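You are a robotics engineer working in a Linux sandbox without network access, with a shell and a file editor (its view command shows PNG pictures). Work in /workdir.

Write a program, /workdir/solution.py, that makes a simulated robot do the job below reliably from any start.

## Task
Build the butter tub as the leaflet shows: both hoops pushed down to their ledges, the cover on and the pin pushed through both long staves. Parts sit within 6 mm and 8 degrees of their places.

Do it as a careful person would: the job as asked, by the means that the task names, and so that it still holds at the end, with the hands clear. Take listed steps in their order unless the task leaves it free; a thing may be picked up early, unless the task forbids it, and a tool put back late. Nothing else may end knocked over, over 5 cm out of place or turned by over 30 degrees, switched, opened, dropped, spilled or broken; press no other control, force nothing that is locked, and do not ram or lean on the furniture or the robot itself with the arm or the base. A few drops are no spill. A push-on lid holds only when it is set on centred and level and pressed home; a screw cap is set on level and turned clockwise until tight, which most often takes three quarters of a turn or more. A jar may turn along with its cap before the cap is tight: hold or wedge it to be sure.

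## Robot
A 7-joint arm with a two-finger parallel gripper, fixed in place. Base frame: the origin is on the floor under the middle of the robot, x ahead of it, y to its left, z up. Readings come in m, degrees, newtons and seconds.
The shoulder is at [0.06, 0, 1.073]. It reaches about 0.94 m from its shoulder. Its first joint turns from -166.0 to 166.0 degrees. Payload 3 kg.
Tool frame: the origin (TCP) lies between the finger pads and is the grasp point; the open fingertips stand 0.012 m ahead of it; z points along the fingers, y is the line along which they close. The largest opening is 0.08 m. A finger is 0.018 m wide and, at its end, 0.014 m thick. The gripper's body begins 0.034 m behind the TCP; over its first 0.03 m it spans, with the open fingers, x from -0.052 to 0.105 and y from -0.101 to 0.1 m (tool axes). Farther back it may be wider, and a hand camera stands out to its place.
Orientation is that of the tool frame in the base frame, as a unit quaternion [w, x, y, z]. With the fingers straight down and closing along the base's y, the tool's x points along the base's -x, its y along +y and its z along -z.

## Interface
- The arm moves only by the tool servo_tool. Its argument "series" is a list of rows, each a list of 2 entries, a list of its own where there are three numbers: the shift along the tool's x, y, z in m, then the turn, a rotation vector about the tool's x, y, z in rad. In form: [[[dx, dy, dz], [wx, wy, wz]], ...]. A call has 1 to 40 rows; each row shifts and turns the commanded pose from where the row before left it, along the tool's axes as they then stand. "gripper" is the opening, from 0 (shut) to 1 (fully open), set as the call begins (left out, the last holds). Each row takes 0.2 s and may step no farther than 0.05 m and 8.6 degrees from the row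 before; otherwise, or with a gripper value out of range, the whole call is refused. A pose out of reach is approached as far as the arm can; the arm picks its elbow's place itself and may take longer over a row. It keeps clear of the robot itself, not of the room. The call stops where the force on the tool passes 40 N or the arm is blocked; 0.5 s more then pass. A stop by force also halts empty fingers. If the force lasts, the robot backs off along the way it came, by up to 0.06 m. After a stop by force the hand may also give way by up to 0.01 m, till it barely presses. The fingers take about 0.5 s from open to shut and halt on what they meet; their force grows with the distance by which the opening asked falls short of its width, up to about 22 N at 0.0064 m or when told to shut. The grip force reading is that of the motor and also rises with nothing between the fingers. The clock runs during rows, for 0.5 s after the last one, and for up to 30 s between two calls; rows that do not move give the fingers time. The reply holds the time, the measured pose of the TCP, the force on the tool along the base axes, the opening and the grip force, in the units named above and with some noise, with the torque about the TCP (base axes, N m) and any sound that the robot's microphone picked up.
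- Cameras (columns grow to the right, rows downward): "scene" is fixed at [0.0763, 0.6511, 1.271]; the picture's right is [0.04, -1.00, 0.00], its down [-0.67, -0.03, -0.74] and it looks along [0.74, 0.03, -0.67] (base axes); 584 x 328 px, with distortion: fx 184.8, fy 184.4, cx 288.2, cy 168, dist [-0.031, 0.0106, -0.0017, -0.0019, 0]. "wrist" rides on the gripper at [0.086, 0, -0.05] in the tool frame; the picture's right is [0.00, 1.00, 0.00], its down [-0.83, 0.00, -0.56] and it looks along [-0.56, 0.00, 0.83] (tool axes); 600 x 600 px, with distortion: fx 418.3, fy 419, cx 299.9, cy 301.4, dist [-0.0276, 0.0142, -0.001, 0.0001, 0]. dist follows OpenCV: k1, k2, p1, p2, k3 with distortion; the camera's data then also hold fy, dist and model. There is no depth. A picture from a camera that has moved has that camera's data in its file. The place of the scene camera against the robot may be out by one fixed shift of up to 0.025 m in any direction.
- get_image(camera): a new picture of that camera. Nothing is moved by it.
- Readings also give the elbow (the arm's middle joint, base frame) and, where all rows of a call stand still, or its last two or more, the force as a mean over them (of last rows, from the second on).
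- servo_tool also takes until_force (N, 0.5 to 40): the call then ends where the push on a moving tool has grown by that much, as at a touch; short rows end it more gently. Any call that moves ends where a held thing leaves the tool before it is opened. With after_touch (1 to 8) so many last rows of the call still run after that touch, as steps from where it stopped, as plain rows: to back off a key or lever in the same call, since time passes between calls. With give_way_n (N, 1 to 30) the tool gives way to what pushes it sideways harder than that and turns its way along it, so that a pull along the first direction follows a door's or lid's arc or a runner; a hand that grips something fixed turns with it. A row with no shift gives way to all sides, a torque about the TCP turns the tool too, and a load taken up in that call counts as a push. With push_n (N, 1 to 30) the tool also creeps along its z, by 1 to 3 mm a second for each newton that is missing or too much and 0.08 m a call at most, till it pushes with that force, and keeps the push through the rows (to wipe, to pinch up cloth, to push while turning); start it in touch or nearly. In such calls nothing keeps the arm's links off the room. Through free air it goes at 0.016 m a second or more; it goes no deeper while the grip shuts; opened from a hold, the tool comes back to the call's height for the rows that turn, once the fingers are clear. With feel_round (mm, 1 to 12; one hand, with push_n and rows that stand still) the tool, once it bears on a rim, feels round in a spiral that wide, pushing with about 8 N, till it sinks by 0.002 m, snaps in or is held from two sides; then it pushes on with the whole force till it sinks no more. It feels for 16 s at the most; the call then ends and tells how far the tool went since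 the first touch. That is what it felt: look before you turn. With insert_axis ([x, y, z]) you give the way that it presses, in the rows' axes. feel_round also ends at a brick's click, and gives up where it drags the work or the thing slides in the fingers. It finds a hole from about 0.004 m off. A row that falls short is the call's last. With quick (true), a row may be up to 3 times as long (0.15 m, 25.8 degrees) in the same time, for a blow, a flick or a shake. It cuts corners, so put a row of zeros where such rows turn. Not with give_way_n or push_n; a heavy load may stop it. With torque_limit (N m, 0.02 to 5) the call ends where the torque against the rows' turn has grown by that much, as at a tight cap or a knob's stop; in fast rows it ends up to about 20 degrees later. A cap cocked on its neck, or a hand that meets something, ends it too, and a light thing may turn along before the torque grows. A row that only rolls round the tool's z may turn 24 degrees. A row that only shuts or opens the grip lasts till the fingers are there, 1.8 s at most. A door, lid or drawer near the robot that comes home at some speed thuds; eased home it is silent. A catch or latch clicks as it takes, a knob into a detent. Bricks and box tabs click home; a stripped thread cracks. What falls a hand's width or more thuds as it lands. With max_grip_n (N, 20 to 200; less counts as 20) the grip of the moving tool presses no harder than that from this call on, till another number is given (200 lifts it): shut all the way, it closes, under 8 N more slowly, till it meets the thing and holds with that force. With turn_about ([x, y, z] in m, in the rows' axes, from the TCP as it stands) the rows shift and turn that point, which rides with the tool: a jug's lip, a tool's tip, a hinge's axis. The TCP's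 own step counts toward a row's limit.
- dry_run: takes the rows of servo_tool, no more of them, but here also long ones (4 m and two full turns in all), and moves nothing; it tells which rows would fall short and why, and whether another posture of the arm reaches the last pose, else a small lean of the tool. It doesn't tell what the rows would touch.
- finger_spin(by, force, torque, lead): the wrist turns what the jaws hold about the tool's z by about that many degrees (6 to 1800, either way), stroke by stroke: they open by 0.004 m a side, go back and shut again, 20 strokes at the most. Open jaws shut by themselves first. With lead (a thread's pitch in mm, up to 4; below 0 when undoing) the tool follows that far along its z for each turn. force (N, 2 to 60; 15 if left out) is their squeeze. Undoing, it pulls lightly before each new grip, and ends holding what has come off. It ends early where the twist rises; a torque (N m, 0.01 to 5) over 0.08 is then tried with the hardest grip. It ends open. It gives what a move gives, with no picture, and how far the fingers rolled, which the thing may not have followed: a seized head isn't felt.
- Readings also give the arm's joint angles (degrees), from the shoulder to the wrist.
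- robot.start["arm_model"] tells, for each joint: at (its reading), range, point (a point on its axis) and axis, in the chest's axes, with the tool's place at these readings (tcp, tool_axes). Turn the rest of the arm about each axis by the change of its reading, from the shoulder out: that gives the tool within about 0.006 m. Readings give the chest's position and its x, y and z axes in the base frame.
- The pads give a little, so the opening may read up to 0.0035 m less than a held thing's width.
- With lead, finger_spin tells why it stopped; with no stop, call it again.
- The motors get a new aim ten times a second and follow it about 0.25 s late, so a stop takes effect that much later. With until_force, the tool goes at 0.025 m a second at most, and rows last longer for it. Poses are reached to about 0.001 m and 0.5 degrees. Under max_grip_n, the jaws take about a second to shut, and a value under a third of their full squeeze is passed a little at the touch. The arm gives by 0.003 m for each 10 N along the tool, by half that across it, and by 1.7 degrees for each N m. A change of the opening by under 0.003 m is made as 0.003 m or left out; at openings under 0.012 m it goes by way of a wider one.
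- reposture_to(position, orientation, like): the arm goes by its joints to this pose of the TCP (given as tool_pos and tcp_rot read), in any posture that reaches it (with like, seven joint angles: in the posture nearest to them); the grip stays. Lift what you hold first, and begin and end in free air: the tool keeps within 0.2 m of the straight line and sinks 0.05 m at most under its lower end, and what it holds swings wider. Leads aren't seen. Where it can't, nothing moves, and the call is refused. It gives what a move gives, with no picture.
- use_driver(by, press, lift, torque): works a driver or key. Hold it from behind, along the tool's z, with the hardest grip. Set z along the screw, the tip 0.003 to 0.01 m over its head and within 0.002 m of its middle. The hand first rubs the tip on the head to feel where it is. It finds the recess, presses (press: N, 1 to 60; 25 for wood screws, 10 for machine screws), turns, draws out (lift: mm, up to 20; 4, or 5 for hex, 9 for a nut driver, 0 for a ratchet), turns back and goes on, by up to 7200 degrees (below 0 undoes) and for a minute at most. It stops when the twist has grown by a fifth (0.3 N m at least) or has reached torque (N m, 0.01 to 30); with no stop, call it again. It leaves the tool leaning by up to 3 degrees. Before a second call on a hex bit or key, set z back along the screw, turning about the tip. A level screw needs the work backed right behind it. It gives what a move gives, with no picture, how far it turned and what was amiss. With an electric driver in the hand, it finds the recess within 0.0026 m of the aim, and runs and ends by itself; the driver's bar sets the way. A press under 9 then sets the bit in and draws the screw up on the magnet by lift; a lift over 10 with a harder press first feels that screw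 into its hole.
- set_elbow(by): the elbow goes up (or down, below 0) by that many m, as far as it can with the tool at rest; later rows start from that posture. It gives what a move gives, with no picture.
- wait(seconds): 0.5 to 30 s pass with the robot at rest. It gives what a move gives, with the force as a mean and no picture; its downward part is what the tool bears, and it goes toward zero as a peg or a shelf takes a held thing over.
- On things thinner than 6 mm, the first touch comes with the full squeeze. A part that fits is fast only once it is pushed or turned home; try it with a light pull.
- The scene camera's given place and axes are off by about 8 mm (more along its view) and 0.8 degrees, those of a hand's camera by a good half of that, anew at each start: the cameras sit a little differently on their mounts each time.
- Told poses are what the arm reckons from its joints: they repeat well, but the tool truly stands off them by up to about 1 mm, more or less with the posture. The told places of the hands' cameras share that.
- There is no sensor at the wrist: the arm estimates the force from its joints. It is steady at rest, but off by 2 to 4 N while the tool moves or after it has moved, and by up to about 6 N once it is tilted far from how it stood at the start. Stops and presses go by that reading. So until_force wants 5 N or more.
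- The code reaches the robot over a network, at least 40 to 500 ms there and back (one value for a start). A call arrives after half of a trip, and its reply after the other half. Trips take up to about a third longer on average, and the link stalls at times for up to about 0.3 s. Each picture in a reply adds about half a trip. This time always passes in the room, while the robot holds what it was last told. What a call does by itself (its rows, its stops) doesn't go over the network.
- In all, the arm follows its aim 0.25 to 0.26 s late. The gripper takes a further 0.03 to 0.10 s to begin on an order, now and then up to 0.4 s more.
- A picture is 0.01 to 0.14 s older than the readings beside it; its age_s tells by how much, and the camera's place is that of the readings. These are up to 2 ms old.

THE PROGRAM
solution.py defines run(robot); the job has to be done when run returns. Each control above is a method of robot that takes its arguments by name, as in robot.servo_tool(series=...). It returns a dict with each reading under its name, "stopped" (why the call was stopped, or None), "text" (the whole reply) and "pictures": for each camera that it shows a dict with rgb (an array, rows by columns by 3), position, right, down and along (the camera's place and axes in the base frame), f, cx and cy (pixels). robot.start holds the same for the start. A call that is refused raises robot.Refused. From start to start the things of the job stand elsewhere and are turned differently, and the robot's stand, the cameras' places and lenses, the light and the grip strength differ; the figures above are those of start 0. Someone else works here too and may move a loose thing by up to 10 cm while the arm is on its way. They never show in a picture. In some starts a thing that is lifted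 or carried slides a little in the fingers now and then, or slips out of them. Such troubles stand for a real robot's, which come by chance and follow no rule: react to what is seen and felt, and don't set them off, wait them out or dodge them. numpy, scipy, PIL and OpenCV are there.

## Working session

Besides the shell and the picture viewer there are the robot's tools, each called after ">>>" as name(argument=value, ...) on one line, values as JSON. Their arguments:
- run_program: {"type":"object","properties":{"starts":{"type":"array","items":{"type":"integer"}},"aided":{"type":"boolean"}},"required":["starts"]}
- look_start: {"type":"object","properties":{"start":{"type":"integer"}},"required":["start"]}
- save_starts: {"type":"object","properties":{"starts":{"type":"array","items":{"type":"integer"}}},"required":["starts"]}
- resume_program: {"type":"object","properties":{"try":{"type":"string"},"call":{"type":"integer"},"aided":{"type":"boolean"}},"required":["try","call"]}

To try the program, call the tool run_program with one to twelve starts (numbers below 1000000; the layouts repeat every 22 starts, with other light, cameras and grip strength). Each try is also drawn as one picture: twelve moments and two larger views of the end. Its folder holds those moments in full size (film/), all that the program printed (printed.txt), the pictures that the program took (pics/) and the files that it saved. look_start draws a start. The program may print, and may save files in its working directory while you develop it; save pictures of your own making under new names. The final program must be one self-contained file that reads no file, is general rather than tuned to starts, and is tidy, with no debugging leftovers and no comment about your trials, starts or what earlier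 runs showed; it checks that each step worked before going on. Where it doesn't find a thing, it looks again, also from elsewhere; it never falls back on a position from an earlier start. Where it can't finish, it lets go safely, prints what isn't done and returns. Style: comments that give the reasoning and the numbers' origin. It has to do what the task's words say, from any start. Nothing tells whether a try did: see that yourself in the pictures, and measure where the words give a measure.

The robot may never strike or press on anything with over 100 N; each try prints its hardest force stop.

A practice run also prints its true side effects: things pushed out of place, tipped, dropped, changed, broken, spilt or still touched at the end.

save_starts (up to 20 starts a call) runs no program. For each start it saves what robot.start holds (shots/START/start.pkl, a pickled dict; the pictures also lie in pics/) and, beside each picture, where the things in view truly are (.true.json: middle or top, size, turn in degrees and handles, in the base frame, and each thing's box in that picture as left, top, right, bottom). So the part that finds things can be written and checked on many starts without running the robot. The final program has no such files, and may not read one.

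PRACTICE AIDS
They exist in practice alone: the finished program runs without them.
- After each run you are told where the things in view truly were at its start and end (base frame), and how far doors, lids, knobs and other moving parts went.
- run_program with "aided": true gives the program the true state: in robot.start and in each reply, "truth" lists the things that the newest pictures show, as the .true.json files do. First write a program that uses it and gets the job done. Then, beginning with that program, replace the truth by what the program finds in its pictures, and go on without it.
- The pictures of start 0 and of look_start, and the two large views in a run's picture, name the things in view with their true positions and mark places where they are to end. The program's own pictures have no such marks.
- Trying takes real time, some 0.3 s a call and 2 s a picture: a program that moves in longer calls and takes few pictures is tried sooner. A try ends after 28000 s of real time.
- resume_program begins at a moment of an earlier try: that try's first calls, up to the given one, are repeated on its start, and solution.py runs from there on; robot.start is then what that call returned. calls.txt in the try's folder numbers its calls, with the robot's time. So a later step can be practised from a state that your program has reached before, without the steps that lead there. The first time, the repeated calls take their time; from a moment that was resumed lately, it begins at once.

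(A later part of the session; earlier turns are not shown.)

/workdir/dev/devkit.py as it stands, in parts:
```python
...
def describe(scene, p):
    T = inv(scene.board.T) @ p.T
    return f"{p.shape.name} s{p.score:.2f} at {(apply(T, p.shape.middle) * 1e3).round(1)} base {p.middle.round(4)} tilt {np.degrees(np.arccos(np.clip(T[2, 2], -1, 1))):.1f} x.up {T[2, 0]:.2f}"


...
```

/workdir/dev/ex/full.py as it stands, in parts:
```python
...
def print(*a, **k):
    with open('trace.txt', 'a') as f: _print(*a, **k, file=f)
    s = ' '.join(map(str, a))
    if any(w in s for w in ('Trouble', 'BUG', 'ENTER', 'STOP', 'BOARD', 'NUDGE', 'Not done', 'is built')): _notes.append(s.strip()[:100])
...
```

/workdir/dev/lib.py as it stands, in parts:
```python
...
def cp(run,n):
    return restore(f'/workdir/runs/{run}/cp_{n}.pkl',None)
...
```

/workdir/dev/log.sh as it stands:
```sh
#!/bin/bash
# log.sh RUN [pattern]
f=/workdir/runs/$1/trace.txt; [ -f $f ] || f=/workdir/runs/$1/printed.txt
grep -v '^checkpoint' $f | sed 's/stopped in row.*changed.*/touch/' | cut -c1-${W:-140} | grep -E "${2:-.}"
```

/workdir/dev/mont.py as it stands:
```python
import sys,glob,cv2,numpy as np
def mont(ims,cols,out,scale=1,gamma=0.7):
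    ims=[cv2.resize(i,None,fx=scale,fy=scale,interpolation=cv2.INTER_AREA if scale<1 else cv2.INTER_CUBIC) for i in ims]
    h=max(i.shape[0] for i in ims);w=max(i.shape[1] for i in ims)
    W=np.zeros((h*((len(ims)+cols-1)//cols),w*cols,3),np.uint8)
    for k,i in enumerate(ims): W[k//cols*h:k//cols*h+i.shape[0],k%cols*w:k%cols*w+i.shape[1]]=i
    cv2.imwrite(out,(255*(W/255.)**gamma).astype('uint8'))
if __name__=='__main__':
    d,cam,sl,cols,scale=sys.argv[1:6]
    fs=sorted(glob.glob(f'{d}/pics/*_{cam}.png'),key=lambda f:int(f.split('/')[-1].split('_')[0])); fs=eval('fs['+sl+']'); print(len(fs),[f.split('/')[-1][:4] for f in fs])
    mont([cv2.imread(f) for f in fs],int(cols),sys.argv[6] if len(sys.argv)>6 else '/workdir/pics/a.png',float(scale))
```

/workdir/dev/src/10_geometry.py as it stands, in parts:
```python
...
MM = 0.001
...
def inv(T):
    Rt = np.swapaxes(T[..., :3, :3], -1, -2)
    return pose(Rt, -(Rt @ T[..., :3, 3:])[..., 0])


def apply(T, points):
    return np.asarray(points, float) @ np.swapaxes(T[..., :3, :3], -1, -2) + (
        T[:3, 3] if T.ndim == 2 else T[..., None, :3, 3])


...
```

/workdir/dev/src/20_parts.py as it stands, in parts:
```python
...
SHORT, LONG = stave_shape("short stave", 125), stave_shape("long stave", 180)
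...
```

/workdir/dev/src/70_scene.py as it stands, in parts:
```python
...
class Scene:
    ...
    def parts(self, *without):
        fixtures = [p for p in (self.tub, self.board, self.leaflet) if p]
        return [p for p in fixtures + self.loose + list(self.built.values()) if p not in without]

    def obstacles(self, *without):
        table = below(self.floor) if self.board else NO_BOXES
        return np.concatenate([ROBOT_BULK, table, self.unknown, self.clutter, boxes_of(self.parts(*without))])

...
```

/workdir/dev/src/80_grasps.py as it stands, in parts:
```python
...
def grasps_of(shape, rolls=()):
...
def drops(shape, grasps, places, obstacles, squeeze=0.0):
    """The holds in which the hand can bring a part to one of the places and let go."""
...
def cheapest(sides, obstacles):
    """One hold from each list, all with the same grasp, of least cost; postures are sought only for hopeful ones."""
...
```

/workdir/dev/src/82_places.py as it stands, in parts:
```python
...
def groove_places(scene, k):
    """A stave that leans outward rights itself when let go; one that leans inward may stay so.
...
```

View /workdir/runs/053_start302/film.png

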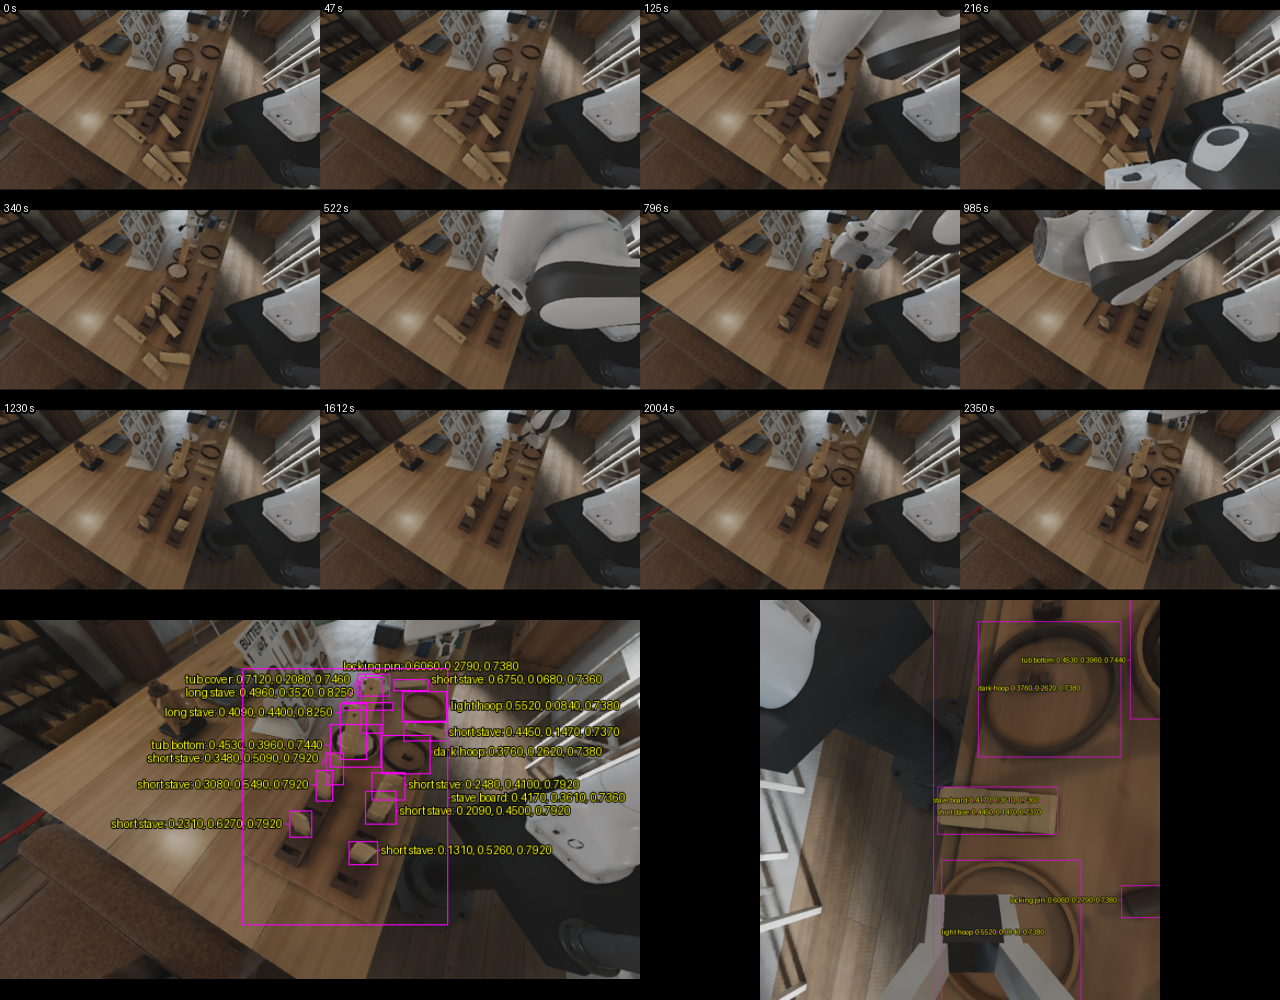

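```bash
cd /workdir/dev && W=200 ./log.sh 053_start302 '.' | awk '/^\[330 /{p=1} /^\[468 /{p=0} p'; cat > t4.py <<'E'
from lib import *
run='053_start302'
j=cp(run,434); s=j.scene
for p in s.parts(): print(describe(s,p))
print('strays',apply(inv(s.board.T),s.strays.reshape(-1,3)).reshape(-1,2,3)*1e3)
for k in (1,4,2,3,6,9):
    goals=groove_places(s,k)
    for name,obs in (('all',s.obstacles()),('noloose',s.obstacles(*s.loose)),('noleaf',s.obstacles(s.leaflet))):
        for sq in (0,2.5*MM):
            for g in goals: g.squeeze=sq
            D=drops(SHORT,grasps_of(SHORT),goals,obs); pl=cheapest([D],obs)
            print(k,name,sq,len(D),pl and (pl[0].grasp[:3,3].round(3),pl[0].grasp[:3,2].round(2),round(pl[0].cost,2)))
E
python t4.py
```

```text
[330 t490 c76] MOVE short stave (-320,5,62) up [-0.  0.  1.] -> None (-210,-135,63) c1.9
   update short stave True s0.68 2 [-0.3 -0.2  0.2] [-0.2 -0.   1.1]
  take w8 at [  4.   0. 111.] way [ 0.  0. -1.] down -1.00 
   glance [-0.2  0.  -0.2]
   held s0.73   [350 t517 c76] in hand gap 7.4 True [ 0.1  0.3 -0.1] [-0.1 -0.4 -0.6]
   held s0.74   [353 t522 c77] in hand gap 7.4 True [ 0.8  0.  -0.4] [ 0.   0.  -0.1]
[353 t522 c77] Trouble: the arm did not get there: None
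   held s0.70   [360 t537 c77] in hand gap 7.4 True [-0.1 -0.   0.1] [ 0. -0. -0.]
   feel short 1.2 F [-0.2 -0.7  0.7] touch
   tub True s0.74 [-0.  0.  0.] [ 0.   0.  -0.2]
   tub True s0.74 [ 0.  0. -0.] [ 0. -0. -0.]
  TUB doubt [] 0:0.79(-1.7,-0.3)
[373 t556 c79] MOVE long stave (-419,68,5) up [-1.   -0.09 -0.05] -> None (-320,-135,90) c3.1
   update long stave True s0.85 2 [-0.6 -3.   0.5] [-0.7  0.2  9.2]
  take w40 at [-1.  0. 78.] way [ 0.98  0.   -0.17] down -0.97 shallow
   glance [-0.1  0.2 -0.5]
   feel short 1.9 F [-0.2  0.1  3.1] None
   feel short 1.7 F [ 0.3 -0.1 -1.4] None
   held s0.74   [390 t578 c80] in hand gap 38.7 True [-0.5 -2.2  0.3] [0.1 0.2 1.9]
   held s0.78   [395 t584 c80] in hand gap 38.7 True [-0.1  0.5 -0.5] [ 0.1 -0.1 -1.8]
   feel short 1.2 F [1.4 3.4 2.2] touch
[398 t592 c81] MOVE long stave (-320,-135,90) up [0. 0. 1.] -> 5 (-64,-0,95) c0.2
   update long stave True s0.66 2 [-0.3 -0.3  0.8] [-0.1 -0.   0.6]
  take w8 at [  4.   0. 151.] way [ 0.  0. -1.] down -1.00 
   glance [ 0.4 -0.1 -0.4]
   held s0.77   [416 t614 c82] in hand gap 7.4 True [ 0.4  0.4 -1.8] [-0.2 -0.5 -0.7]
   held s0.76   [422 t624 c83] in hand gap 7.4 True [0.8 0.1 0.6] [-0.   0.1  0.2]
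   tub True s0.69 [-0.2  0.1  0. ] [-0.  0.  0.]
   feel short 3.0 F [-0.9 -0.6  2. ] touch
   tub True s0.59 [ 0. -0. -0.] [-0.   0.   0.2]
   tub True s0.70 [-0. -0. -0.] [ 0.  0. -0.]
  TUB doubt [] 0:0.68(-1.5,-0.0) 5:0.75(-1.4,-0.1)
[434 t645 c98] MOVE short stave (291,26,7) up [-1.    0.   -0.08] -> None (290,25,6) c4.8
   update short stave True s0.88 2 [ 1.   1.3 -2.3] [-0.  -0.5 -4.4]
[443 t672 c99] Trouble: seen closely, the short stave cannot be taken as planned
[443 t672 c117] MOVE short stave (-266,5,63) up [0. 0. 1.] -> None (-375,5,63) c1.8
   update short stave True s0.85 2 [ 0.  -2.6 -0.2] [-0.1 -0.   1.6]
  take w8 at [  4.   0. 111.] way [ 0.  0. -1.] down -1.00 
   glance [-0.  0.  0.]
   held s0.73   [462 t714 c117] in hand gap 7.4 True [0.1 0.2 0.1] [ 0.1  0.1 -0.4]
   held s0.76   [465 t717 c118] in hand gap 7.4 True [-0.   0.1 -0.4] [-0.1 -0.1 -0. ]
tub bottom s0.70 at [-0.4 -0.1 14.3] base [0.4522 0.3961 0.7437] tilt 0.0 x.up 0.00
board s0.62 at [  0.  -50.    4.8] base [0.4171 0.3606 0.7342] tilt 0.0 x.up 0.00
leaflet s0.00 at [134.8 320.   78.5] base [0.7742 0.5266 0.8081] tilt 30.0 x.up 0.00
light hoop s0.74 at [174.7  24.8   8.7] base [0.5935 0.2898 0.7382] tilt 0.1 x.up 0.00
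dark hoop s0.78 at [ 294.9 -140.9    8.8] base [0.5611 0.0877 0.7382] tilt 0.2 x.up -0.00
cover s0.77 at [387.7  45.3  15.8] base [0.7584 0.1536 0.7452] tilt 0.1 x.up -0.00
short stave s0.86 at [-189.2  -34.2   26.5] base [0.2946 0.5057 0.756 ] tilt 70.0 x.up 0.94
pin s0.67 at [ -14.2 -160.1   16.5] base [0.3292 0.2929 0.746 ] tilt 90.0 x.up -1.00
short stave s0.63 at [-265.9    4.8   62.5] base [0.2681 0.5875 0.792 ] tilt 0.1 x.up 0.00
short stave s0.75 at [ 165.1 -149.7    7.2] base [0.4633 0.1734 0.7366] tilt 89.8 x.up 1.00
short stave s0.87 at [290.8  26.3   6.6] base [0.6766 0.2087 0.7361] tilt 94.5 x.up -1.00
short stave s0.88 at [-155.  -135.1   62.5] base [0.2474 0.4102 0.7919] tilt 0.3 x.up -0.00
short stave s0.82 at [ 390.2 -100.4    6.5] base [0.6572 0.0489 0.7359] tilt 94.7 x.up -1.00
short stave s0.74 at [-156.3    5.4   62.5] base [0.3459 0.5103 0.792 ] tilt 0.1 x.up 0.00
short stave s0.68 at [-265.  -134.5   62.5] base [0.1701 0.4885 0.792 ] tilt 0.2 x.up -0.00
long stave s0.68 at [61.1 -0.1 95.3] base [0.4956 0.3526 0.8247] tilt 0.0 x.up 0.00
long stave s0.75 at [-62.   -0.   95.3] base [0.4087 0.4398 0.8247] tilt 0.0 x.up -0.00
strays [[[ 71.1192  -1.8575 277.6925]
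  [ 82.0775  -0.0026 275.2918]]]
1 all 0 18 (array([0.019, 0.   , 0.122]), array([-0.69,  0.  , -0.72]), np.float64(0.55))
1 all 0.0025 88 (array([0.02 , 0.   , 0.097]), array([-0.69,  0.  , -0.72]), np.float64(0.43))
1 noloose 0 19 (array([0.019, 0.   , 0.122]), array([-0.69,  0.  , -0.72]), np.float64(0.55))
1 noloose 0.0025 101 (array([0.02 , 0.   , 0.097]), array([-0.69,  0.  , -0.72]), np.float64(0.43))
1 noleaf 0 18 (array([0.019, 0.   , 0.122]), array([-0.69,  0.  , -0.72]), np.float64(0.55))
1 noleaf 0.0025 88 (array([0.02 , 0.   , 0.097]), array([-0.69,  0.  , -0.72]), np.float64(0.43))
4 all 0 12 (array([ 0.004, -0.008,  0.121]), array([ 0.,  0., -1.]), np.float64(0.52))
4 all 0.0025 39 (array([ 0.004, -0.008,  0.121]), array([ 0.,  0., -1.]), np.float64(0.32))
4 noloose 0 22 (array([ 0.004, -0.008,  0.121]), array([ 0.,  0., -1.]), np.float64(0.52))
4 noloose 0.0025 123 (array([ 0.004, -0.008,  0.121]), array([ 0.,  0., -1.]), np.float64(0.32))
4 noleaf 0 12 (array([ 0.004, -0.008,  0.121]), array([ 0.,  0., -1.]), np.float64(0.52))
4 noleaf 0.0025 39 (array([ 0.004, -0.008,  0.121]), array([ 0.,  0., -1.]), np.float64(0.32))
2 all 0 128 (array([0.013, 0.   , 0.075]), array([-0.57,  0.  , -0.82]), np.float64(0.07))
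2 all 0.0025 162 (array([0.013, 0.   , 0.075]), array([-0.57,  0.  , -0.82]), np.float64(0.07))
2 noloose 0 128 (array([0.013, 0.   , 0.075]), array([-0.57,  0.  , -0.82]), np.float64(0.07))
2 noloose 0.0025 162 (array([0.013, 0.   , 0.075]), array([-0.57,  0.  , -0.82]), np.float64(0.07))
2 noleaf 0 134 (array([0.013, 0.   , 0.075]), array([-0.57,  0.  , -0.82]), np.float64(0.07))
2 noleaf 0.0025 167 (array([0.013, 0.   , 0.075]), array([-0.57,  0.  , -0.82]), np.float64(0.07))
3 all 0 113 (array([0.016, 0.   , 0.048]), array([-0.57,  0.  , -0.82]), np.float64(0.09))
3 all 0.0025 171 (array([0.016, 0.   , 0.048]), array([-0.57,  0.  , -0.82]), np.float64(0.09))
3 noloose 0 113 (array([0.016, 0.   , 0.048]), array([-0.57,  0.  , -0.82]), np.float64(0.09))
3 noloose 0.0025 171 (array([0.016, 0.   , 0.048]), array([-0.57,  0.  , -0.82]), np.float64(0.09))
3 noleaf 0 125 (array([0.016, 0.   , 0.048]), array([-0.57,  0.  , -0.82]), np.float64(0.09))
3 noleaf 0.0025 181 (array([0.016, 0.   , 0.048]), array([-0.57,  0.  , -0.82]), np.float64(0.09))
6 all 0 9 (array([0.018, 0.   , 0.127]), array([-0.57,  0.  , -0.82]), np.float64(0.69))
6 all 0.0025 37 (array([0.015, 0.   , 0.122]), array([-0.57,  0.  , -0.82]), np.float64(0.7))
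6 noloose 0 23 (array([0.018, 0.   , 0.127]), array([-0.57,  0.  , -0.82]), np.float64(0.69))
6 noloose 0.0025 122 (array([0.025, 0.   , 0.048]), array([-0.87,  0.  , -0.5 ]), np.float64(0.6))
6 noleaf 0 9 (array([0.018, 0.   , 0.127]), array([-0.57,  0.  , -0.82]), np.float64(0.69))
6 noleaf 0.0025 37 (array([0.015, 0.   , 0.122]), array([-0.57,  0.  , -0.82]), np.float64(0.7))
9 all 0 18 (array([0.018, 0.   , 0.127]), array([-0.57,  0.  , -0.82]), np.float64(0.7))
9 all 0.0025 105 (array([0.019, 0.   , 0.101]), array([-0.57,  0.  , -0.82]), np.float64(0.64))
9 noloose 0 18 (array([0.018, 0.   , 0.127]), array([-0.57,  0.  , -0.82]), np.float64(0.7))
9 noloose 0.0025 108 (array([0.019, 0.   , 0.101]), array([-0.57,  0.  , -0.82]), np.float64(0.64))
9 noleaf 0 18 (array([0.018, 0.   , 0.127]), array([-0.57,  0.  , -0.82]), np.float64(0.7))
9 noleaf 0.0025 105 (array([0.019, 0.   , 0.101]), array([-0.57,  0.  , -0.82]), np.float64(0.64))
```

```bash
cd /workdir/dev && sed -n 80,200p src/30_arm.py; cat src/60_motion.py; sed -n '351,356p' /workdir/runs/053_start302/calls.txt | cut -c1-400
```

```text
    """Low for an upright elbow, far from the joints' stops and from full stretch (joint 4 at 27 degrees)."""
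    return (0.5 * q[..., 2] ** 2 + 0.1 * q[..., 4] ** 2
            + 15 * (np.maximum(0, 0.35 - joint_room(q)) ** 2).sum(-1)
            + 8 * np.maximum(0, 55 * DEG - q[..., 3]) ** 2)


def in_reach(T):
    """A quick test for many poses: the flange, 0.207 m behind the TCP, gets no farther than 0.8 m from the shoulder."""
    return norm(T[..., :3, 3] - WRIST_TO_TCP[2] * T[..., :3, 2] - SHOULDER, axis=-1) < 0.8


def postures(T, steps=110):
    """All postures that reach a pose, best first. For a given joint 7 the rest has a closed form."""
    q7 = np.linspace(*LIMITS[6], steps)
    R6 = T[:3, :3] @ rot(2, -q7)
    to_wrist = T[:3, 3] - R6 @ WRIST_TO_TCP - SHOULDER
    a, b = norm(UPPER_ARM), norm(FOREARM)
    straight = np.arctan2(UPPER_ARM[0], UPPER_ARM[2]) - np.arctan2(FOREARM[0], FOREARM[2])
    with np.errstate(invalid="ignore"):
        q4 = straight + np.arccos((dot(to_wrist, to_wrist) - a * a - b * b) / (2 * a * b))
        in4 = rot(1, -q4) @ UPPER_ARM + FOREARM
        in6 = (to_wrist[:, None] @ R6)[:, 0]
        q5 = np.arcsin(-in6[:, 1] / in4[:, 0])
    k = np.tile(np.flatnonzero(np.isfinite(q5)), 2)
    q5 = q5[k]
    q5[len(k) // 2:] = -q5[len(k) // 2:] % (2 * np.pi) - np.pi
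    q6 = np.arctan2(in4[k, 0] * np.cos(q5), in4[k, 2]) - np.arctan2(in6[k, 0], in6[k, 2])
    q6 = (q6 + np.pi / 2) % (2 * np.pi) - np.pi / 2
    R3 = R6[k] @ rot(1, -q6) @ rot(2, -q5) @ rot(1, -q4[k])
    q = np.concatenate([np.stack([
        np.arctan2(s * R3[:, 1, 2], s * R3[:, 0, 2]), s * np.arccos(np.clip(R3[:, 2, 2], -1, 1)),
        np.arctan2(s * R3[:, 2, 1], -s * R3[:, 2, 0]), q4[k], q5, q6, q7[k]], -1) for s in (1, -1)])
    q = q[(joint_room(q).min(1) > 6 * DEG) & (q[:, 3] > 36 * DEG) & (np.abs(q[:, 2]) < 75 * DEG)]
    q = q[clears_pole(q)]
    return q[np.argsort(posture_cost(q))]


def few_postures(T):
    """Up to four of the better postures for a pose, which differ well from one another."""
    q = postures(T)
    return q[::min(7, len(q) // 4 + 1)][:4]


def follow(q, poses):
    """The postures along close-set poses by least joint motion, as the servo goes; None if it cannot."""
    out = []
    for T in poses:
        before = q
        for _ in range(10):
            frames, _, _, tcp = chain(q)
            E = T[:3, :3] @ frames[6].T
            error = np.r_[T[:3, 3] - tcp, (E - E.T)[[2, 0, 1], [1, 2, 0]] / 2]
            if norm(error) < 0.002:
                break
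            spin, pivots = joint_axes(q)
            J = np.hstack([np.cross(spin, tcp - pivots), spin]).T
            free = J.T * np.clip(joint_room(q) / (14 * DEG), 0, 1)[:, None] ** 4       # a joint near its stop does less
            q = q + free @ np.linalg.solve(J @ free + 2e-5 * np.eye(6), error)
        else:
            return None
        if joint_room(q).min() < 2 * DEG or q[3] < 32 * DEG or np.abs(q - before).max() > 25 * DEG:
            return None
        out.append(q)
    return np.array(out) if clears_pole(np.array(out)).all() else None


# ------------------------------------------------------------------ moving the arm


class Trouble(Exception):
    """A step did not go as planned; the caller looks again and tries anew."""


class Arm:
    """The robot's controls in terms of true poses in the base frame."""

    def __init__(self, robot):
        self.robot = robot
        self.calibration = Calibration()
        self.aim = self.error = np.eye(4)
        self.note(robot.start)

    def note(self, reply):
        w, x, y, z = reply["tcp_rot"]
        self.q = np.array(reply["joint angles"]) * DEG
        commanded, self.error = inv(self.error) @ self.aim, self.calibration.arm_error(self.q)
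        self.aim = self.error @ commanded
        self.T = self.error @ pose(Rotation.from_quat([x, y, z, w]).as_matrix(), reply["tool_pos"])
        self.opening = reply["finger_gap"]
        self.force = np.array(reply.get("mean force", reply["force"]))
        self.stopped = reply["stopped"]
        # Rows count from the commanded pose, which the tool follows to within 1 mm and 0.5 degrees.
        if self.stopped or not close_to(self.aim, self.T, 1.6 * MM, 0.8 * DEG):
            self.aim = self.T

    def call(self, control, aim, **arguments):
        try:
            reply = getattr(self.robot, control)(**arguments)
        except self.robot.Refused as refusal:
            raise Trouble(f"{control} was refused: {refusal}") from refusal
        self.aim = aim
        self.note(reply)

    def servo(self, *goals, step=0.04, turn=8 * DEG, rest=0, **options):
        """Straight ways from goal to goal, in rows of 0.2 s, and so many rows at rest after them."""
        way = [self.aim]
        for goal in goals:
            way += list(between(way[-1], goal, step, turn))
        way = np.array(way + way[-1:] * rest)
        moves = inv(way[:-1]) @ way[1:]
        rows = np.stack([moves[:, :3, 3], to_rotvec(moves[:, :3, :3])], 1).round(7).tolist()
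        for first in range(0, len(rows), 40):
            self.call("servo_tool", way[min(first + 40, len(rows))], series=rows[first:first + 40], **options)
            if self.stopped:
                break

    def grip(self, opening, **options):
        self.servo(rest=1, gripper=float(np.clip(opening / FULL_OPENING, 0, 1)), **options)

    def swing(self, q):
        """Go by the joints; False if the arm stops or picks a posture of its own.

        Pieces of 80 degrees at most keep the tool on the way that was checked; refused ones are halved.
        """
        longest = 80 * DEG
        while True:
            pieces = np.ceil(np.abs((q - self.q) * [1, 1, 1, 1, 1, 1, 0.5]).max() / longest + 1e-9)
            via = self.q + (q - self.q) / pieces
            T = tool_pose(via)
            x, y, z, w = Rotation.from_matrix(T[:3, :3]).as_quat().tolist()
            try:
                self.call("reposture_to", self.error @ T, position=T[:3, 3].tolist(), orientation=[w, x, y, z],
                          like=(via / DEG).tolist())
            except Trouble:
                if longest < 15 * DEG:
                    raise
                longest /= 2
                continue
            as_asked = not self.stopped and np.abs(self.q - via).max() < 0.5 * longest
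            if pieces == 1 or not as_asked:
                return as_asked

    def feel(self, *goals, force=7, step=0.005):
        """Go gently till a touch; gives how far short of the last goal the tool has stopped."""
        self.servo(*goals, step=step, until_force=force)
        return apart(self.T, goals[-1])[0]

    def picture(self, with_fingers=False):
        # A picture may be 0.14 s older than its readings, so the hand has to be at rest.
        self.servo(rest=1)
        return View(self.robot.get_image(camera="wrist")["pictures"]["wrist"], self.calibration, self.q,
                    None if with_fingers else self.opening)


def room_on_way(q, tool, obstacles, far=0.03):
    """The least gap of the tool's boxes and the wrist's links over a run of postures."""
    boxes = np.concatenate([placed(tool_pose(q), tool), link_boxes(q)], -3)
    return gaps(boxes, obstacles, far).min() if clears_pole(q).all() else -far


def joint_line(a, b):
    n = int(np.ceil(np.abs(b - a).max() / (4 * DEG))) + 2
    return np.linspace(a, b, n)


def straight_way(q, goal, tool, obstacles, margin):
    """The postures of a straight servo move if it keeps the margin, or half the gap at its ends; else None."""
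    way = follow(q, between(tool_pose(q), goal, 0.02, 8 * DEG))
    if way is None:
        return None
    ends = room_on_way(np.array([q, way[-1]]), tool, obstacles, 0.04)
    return way if room_on_way(way, tool, obstacles) >= min(margin, ends / 2, ends - 0.5 * MM) else None


def ways_up(q, tool, obstacles):
    """Postures that a straight move up from q reaches, lowest first; far out it also draws the hand in."""
    T = tool_pose(q)
    inward = unit((SHOULDER - T[:3, 3]) * [1, 1, 0])
    found = [q]
    for rise in (0.03, 0.06, 0.09, 0.12, 0.15, 0.19, 0.24, 0.3):
        for pull in (0, 0.35, 0.8, -0.4):
            way = straight_way(q, shifted(T, rise * (UP + pull * inward)), tool, obstacles, 0.01)
            if way is not None and room_on_way(way[-1], tool, obstacles) > 0.01:
                found.append(way[-1])
                break
    return found


def route(start, goal, tool, obstacles, leeway=8 * DEG):
    """A clear way between two postures: [] for a straight move, else the postures between which to swing.

    A straight move will do if it leaves elbow and wrist within the leeway of the goal's.
    """
    way = straight_way(start, tool_pose(goal), tool, obstacles, 0.02)
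    if way is not None and np.abs(way[-1] - goal)[3:].max() < leeway:
        return []
    ups, downs = ways_up(start, tool, obstacles), ways_up(goal, tool, obstacles)
    # The lower the way, the less far a part falls if it slips.
    pairs = sorted(product(ups, downs), key=lambda pair: norm(chain(np.array(pair))[3][:, 2] - SHOULDER[2] + 0.35))
    # The way may also lead through postures with the hand high and drawn in: over its start, midway, over its goal.
    over = [np.array([heading(chain(q)[3] - SHOULDER), -10 * DEG, 0, 95 * DEG, 0, 85 * DEG, q[6]]) for q in (start, goal)]
    routes = [[up, *vias, down] for vias in ([], [np.mean(over, 0)], over[:1], over[1:], over)
              for up, down in (pairs[::-1] if vias else pairs)]

    @lru_cache(maxsize=None)
    def leg_room(a, b):
        return room_on_way(joint_line(np.array(a), np.array(b)), tool, obstacles, 0.05)

    def room(stops):
        return min(leg_room(tuple(a), tuple(b)) for a, b in zip(stops, stops[1:]))

    stops = next((stops for stops in routes if room(stops) > 0.028), None) or max(routes, key=room)
    return stops if room(stops) > 0.015 else None


def travel(arm, q, goal, tool, obstacles):
    """Bring the tool to the goal pose in about the posture q. If the arm goes its own way, the rest is planned anew."""
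    for leeway in (8 * DEG, 45 * DEG, np.pi, None):
        stops = leeway and route(arm.q, q, tool, obstacles, leeway)
        if stops is None:
            raise Trouble("no clear way for the arm")
        if stops and np.abs(stops[0] - arm.q).max() > 1e-6:
            arm.servo(tool_pose(stops[0]))
        if all(not arm.stopped and arm.swing(stop) for stop in stops[1:]) or arm.stopped:
            break
    if not arm.stopped and not close_to(arm.T, goal, 1.5 * MM, 1 * DEG):
        arm.servo(goal)
    if arm.stopped or apart(arm.T, goal)[0] > 6 * MM:
        raise Trouble(f"the arm did not get there: {arm.stopped}")


def viewpoints(arm, eye, target, tool, obstacles, rolls=None):
    """Postures that put the camera at the eye, looking at the target, the nearest first."""
    look = unit(target - eye)
    base = axes(look, np.cross(eye - SHOULDER, UP))
    found = []
    for roll in np.arange(-180, 180, 20) * DEG if rolls is None else rolls:
        T = pose(base @ rot(2, roll), eye) @ inv(CAMERA)
        q = postures(T)
        if len(q):
            cost = posture_cost(q) + 0.5 * np.abs((q - arm.q) * [1, 1, 1, 1, 1, 1, 0.6]).max(1)
            found.append((cost.min(), q[cost.argmin()], T))
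    found.sort(key=lambda f: f[0])
    return (f for f in found if room_on_way(f[1], tool, obstacles) > 0.02)


def look(arm, eye, target, obstacles, rolls=None):
    """Take a picture from about this eye: nearer the robot or higher where it has to be. None if there is no way."""
    tool = hand_boxes(arm.opening)
    inward = unit((SHOULDER - eye) * [1, 1, 0])
    for pull, rise in ((0, 0), (0, 0.04), (0.05, 0), (0.05, 0.06), (0.1, 0), (0.1, 0.1), (0.16, 0.03), (0.24, 0.03)):
        for _, (_, q, T) in zip(range(2), viewpoints(arm, eye + pull * inward + rise * UP, target, tool, obstacles, rolls)):
            try:
                travel(arm, q, T, tool, obstacles)
            except Trouble:
                continue
            return arm.picture()
    return None


351 521.6 s servo_tool
352 522.4 s servo_tool
353 522.5 s get_image
354 525.9 s servo_tool
355 527.0 s servo_tool
356 530.9 s reposture_to
```

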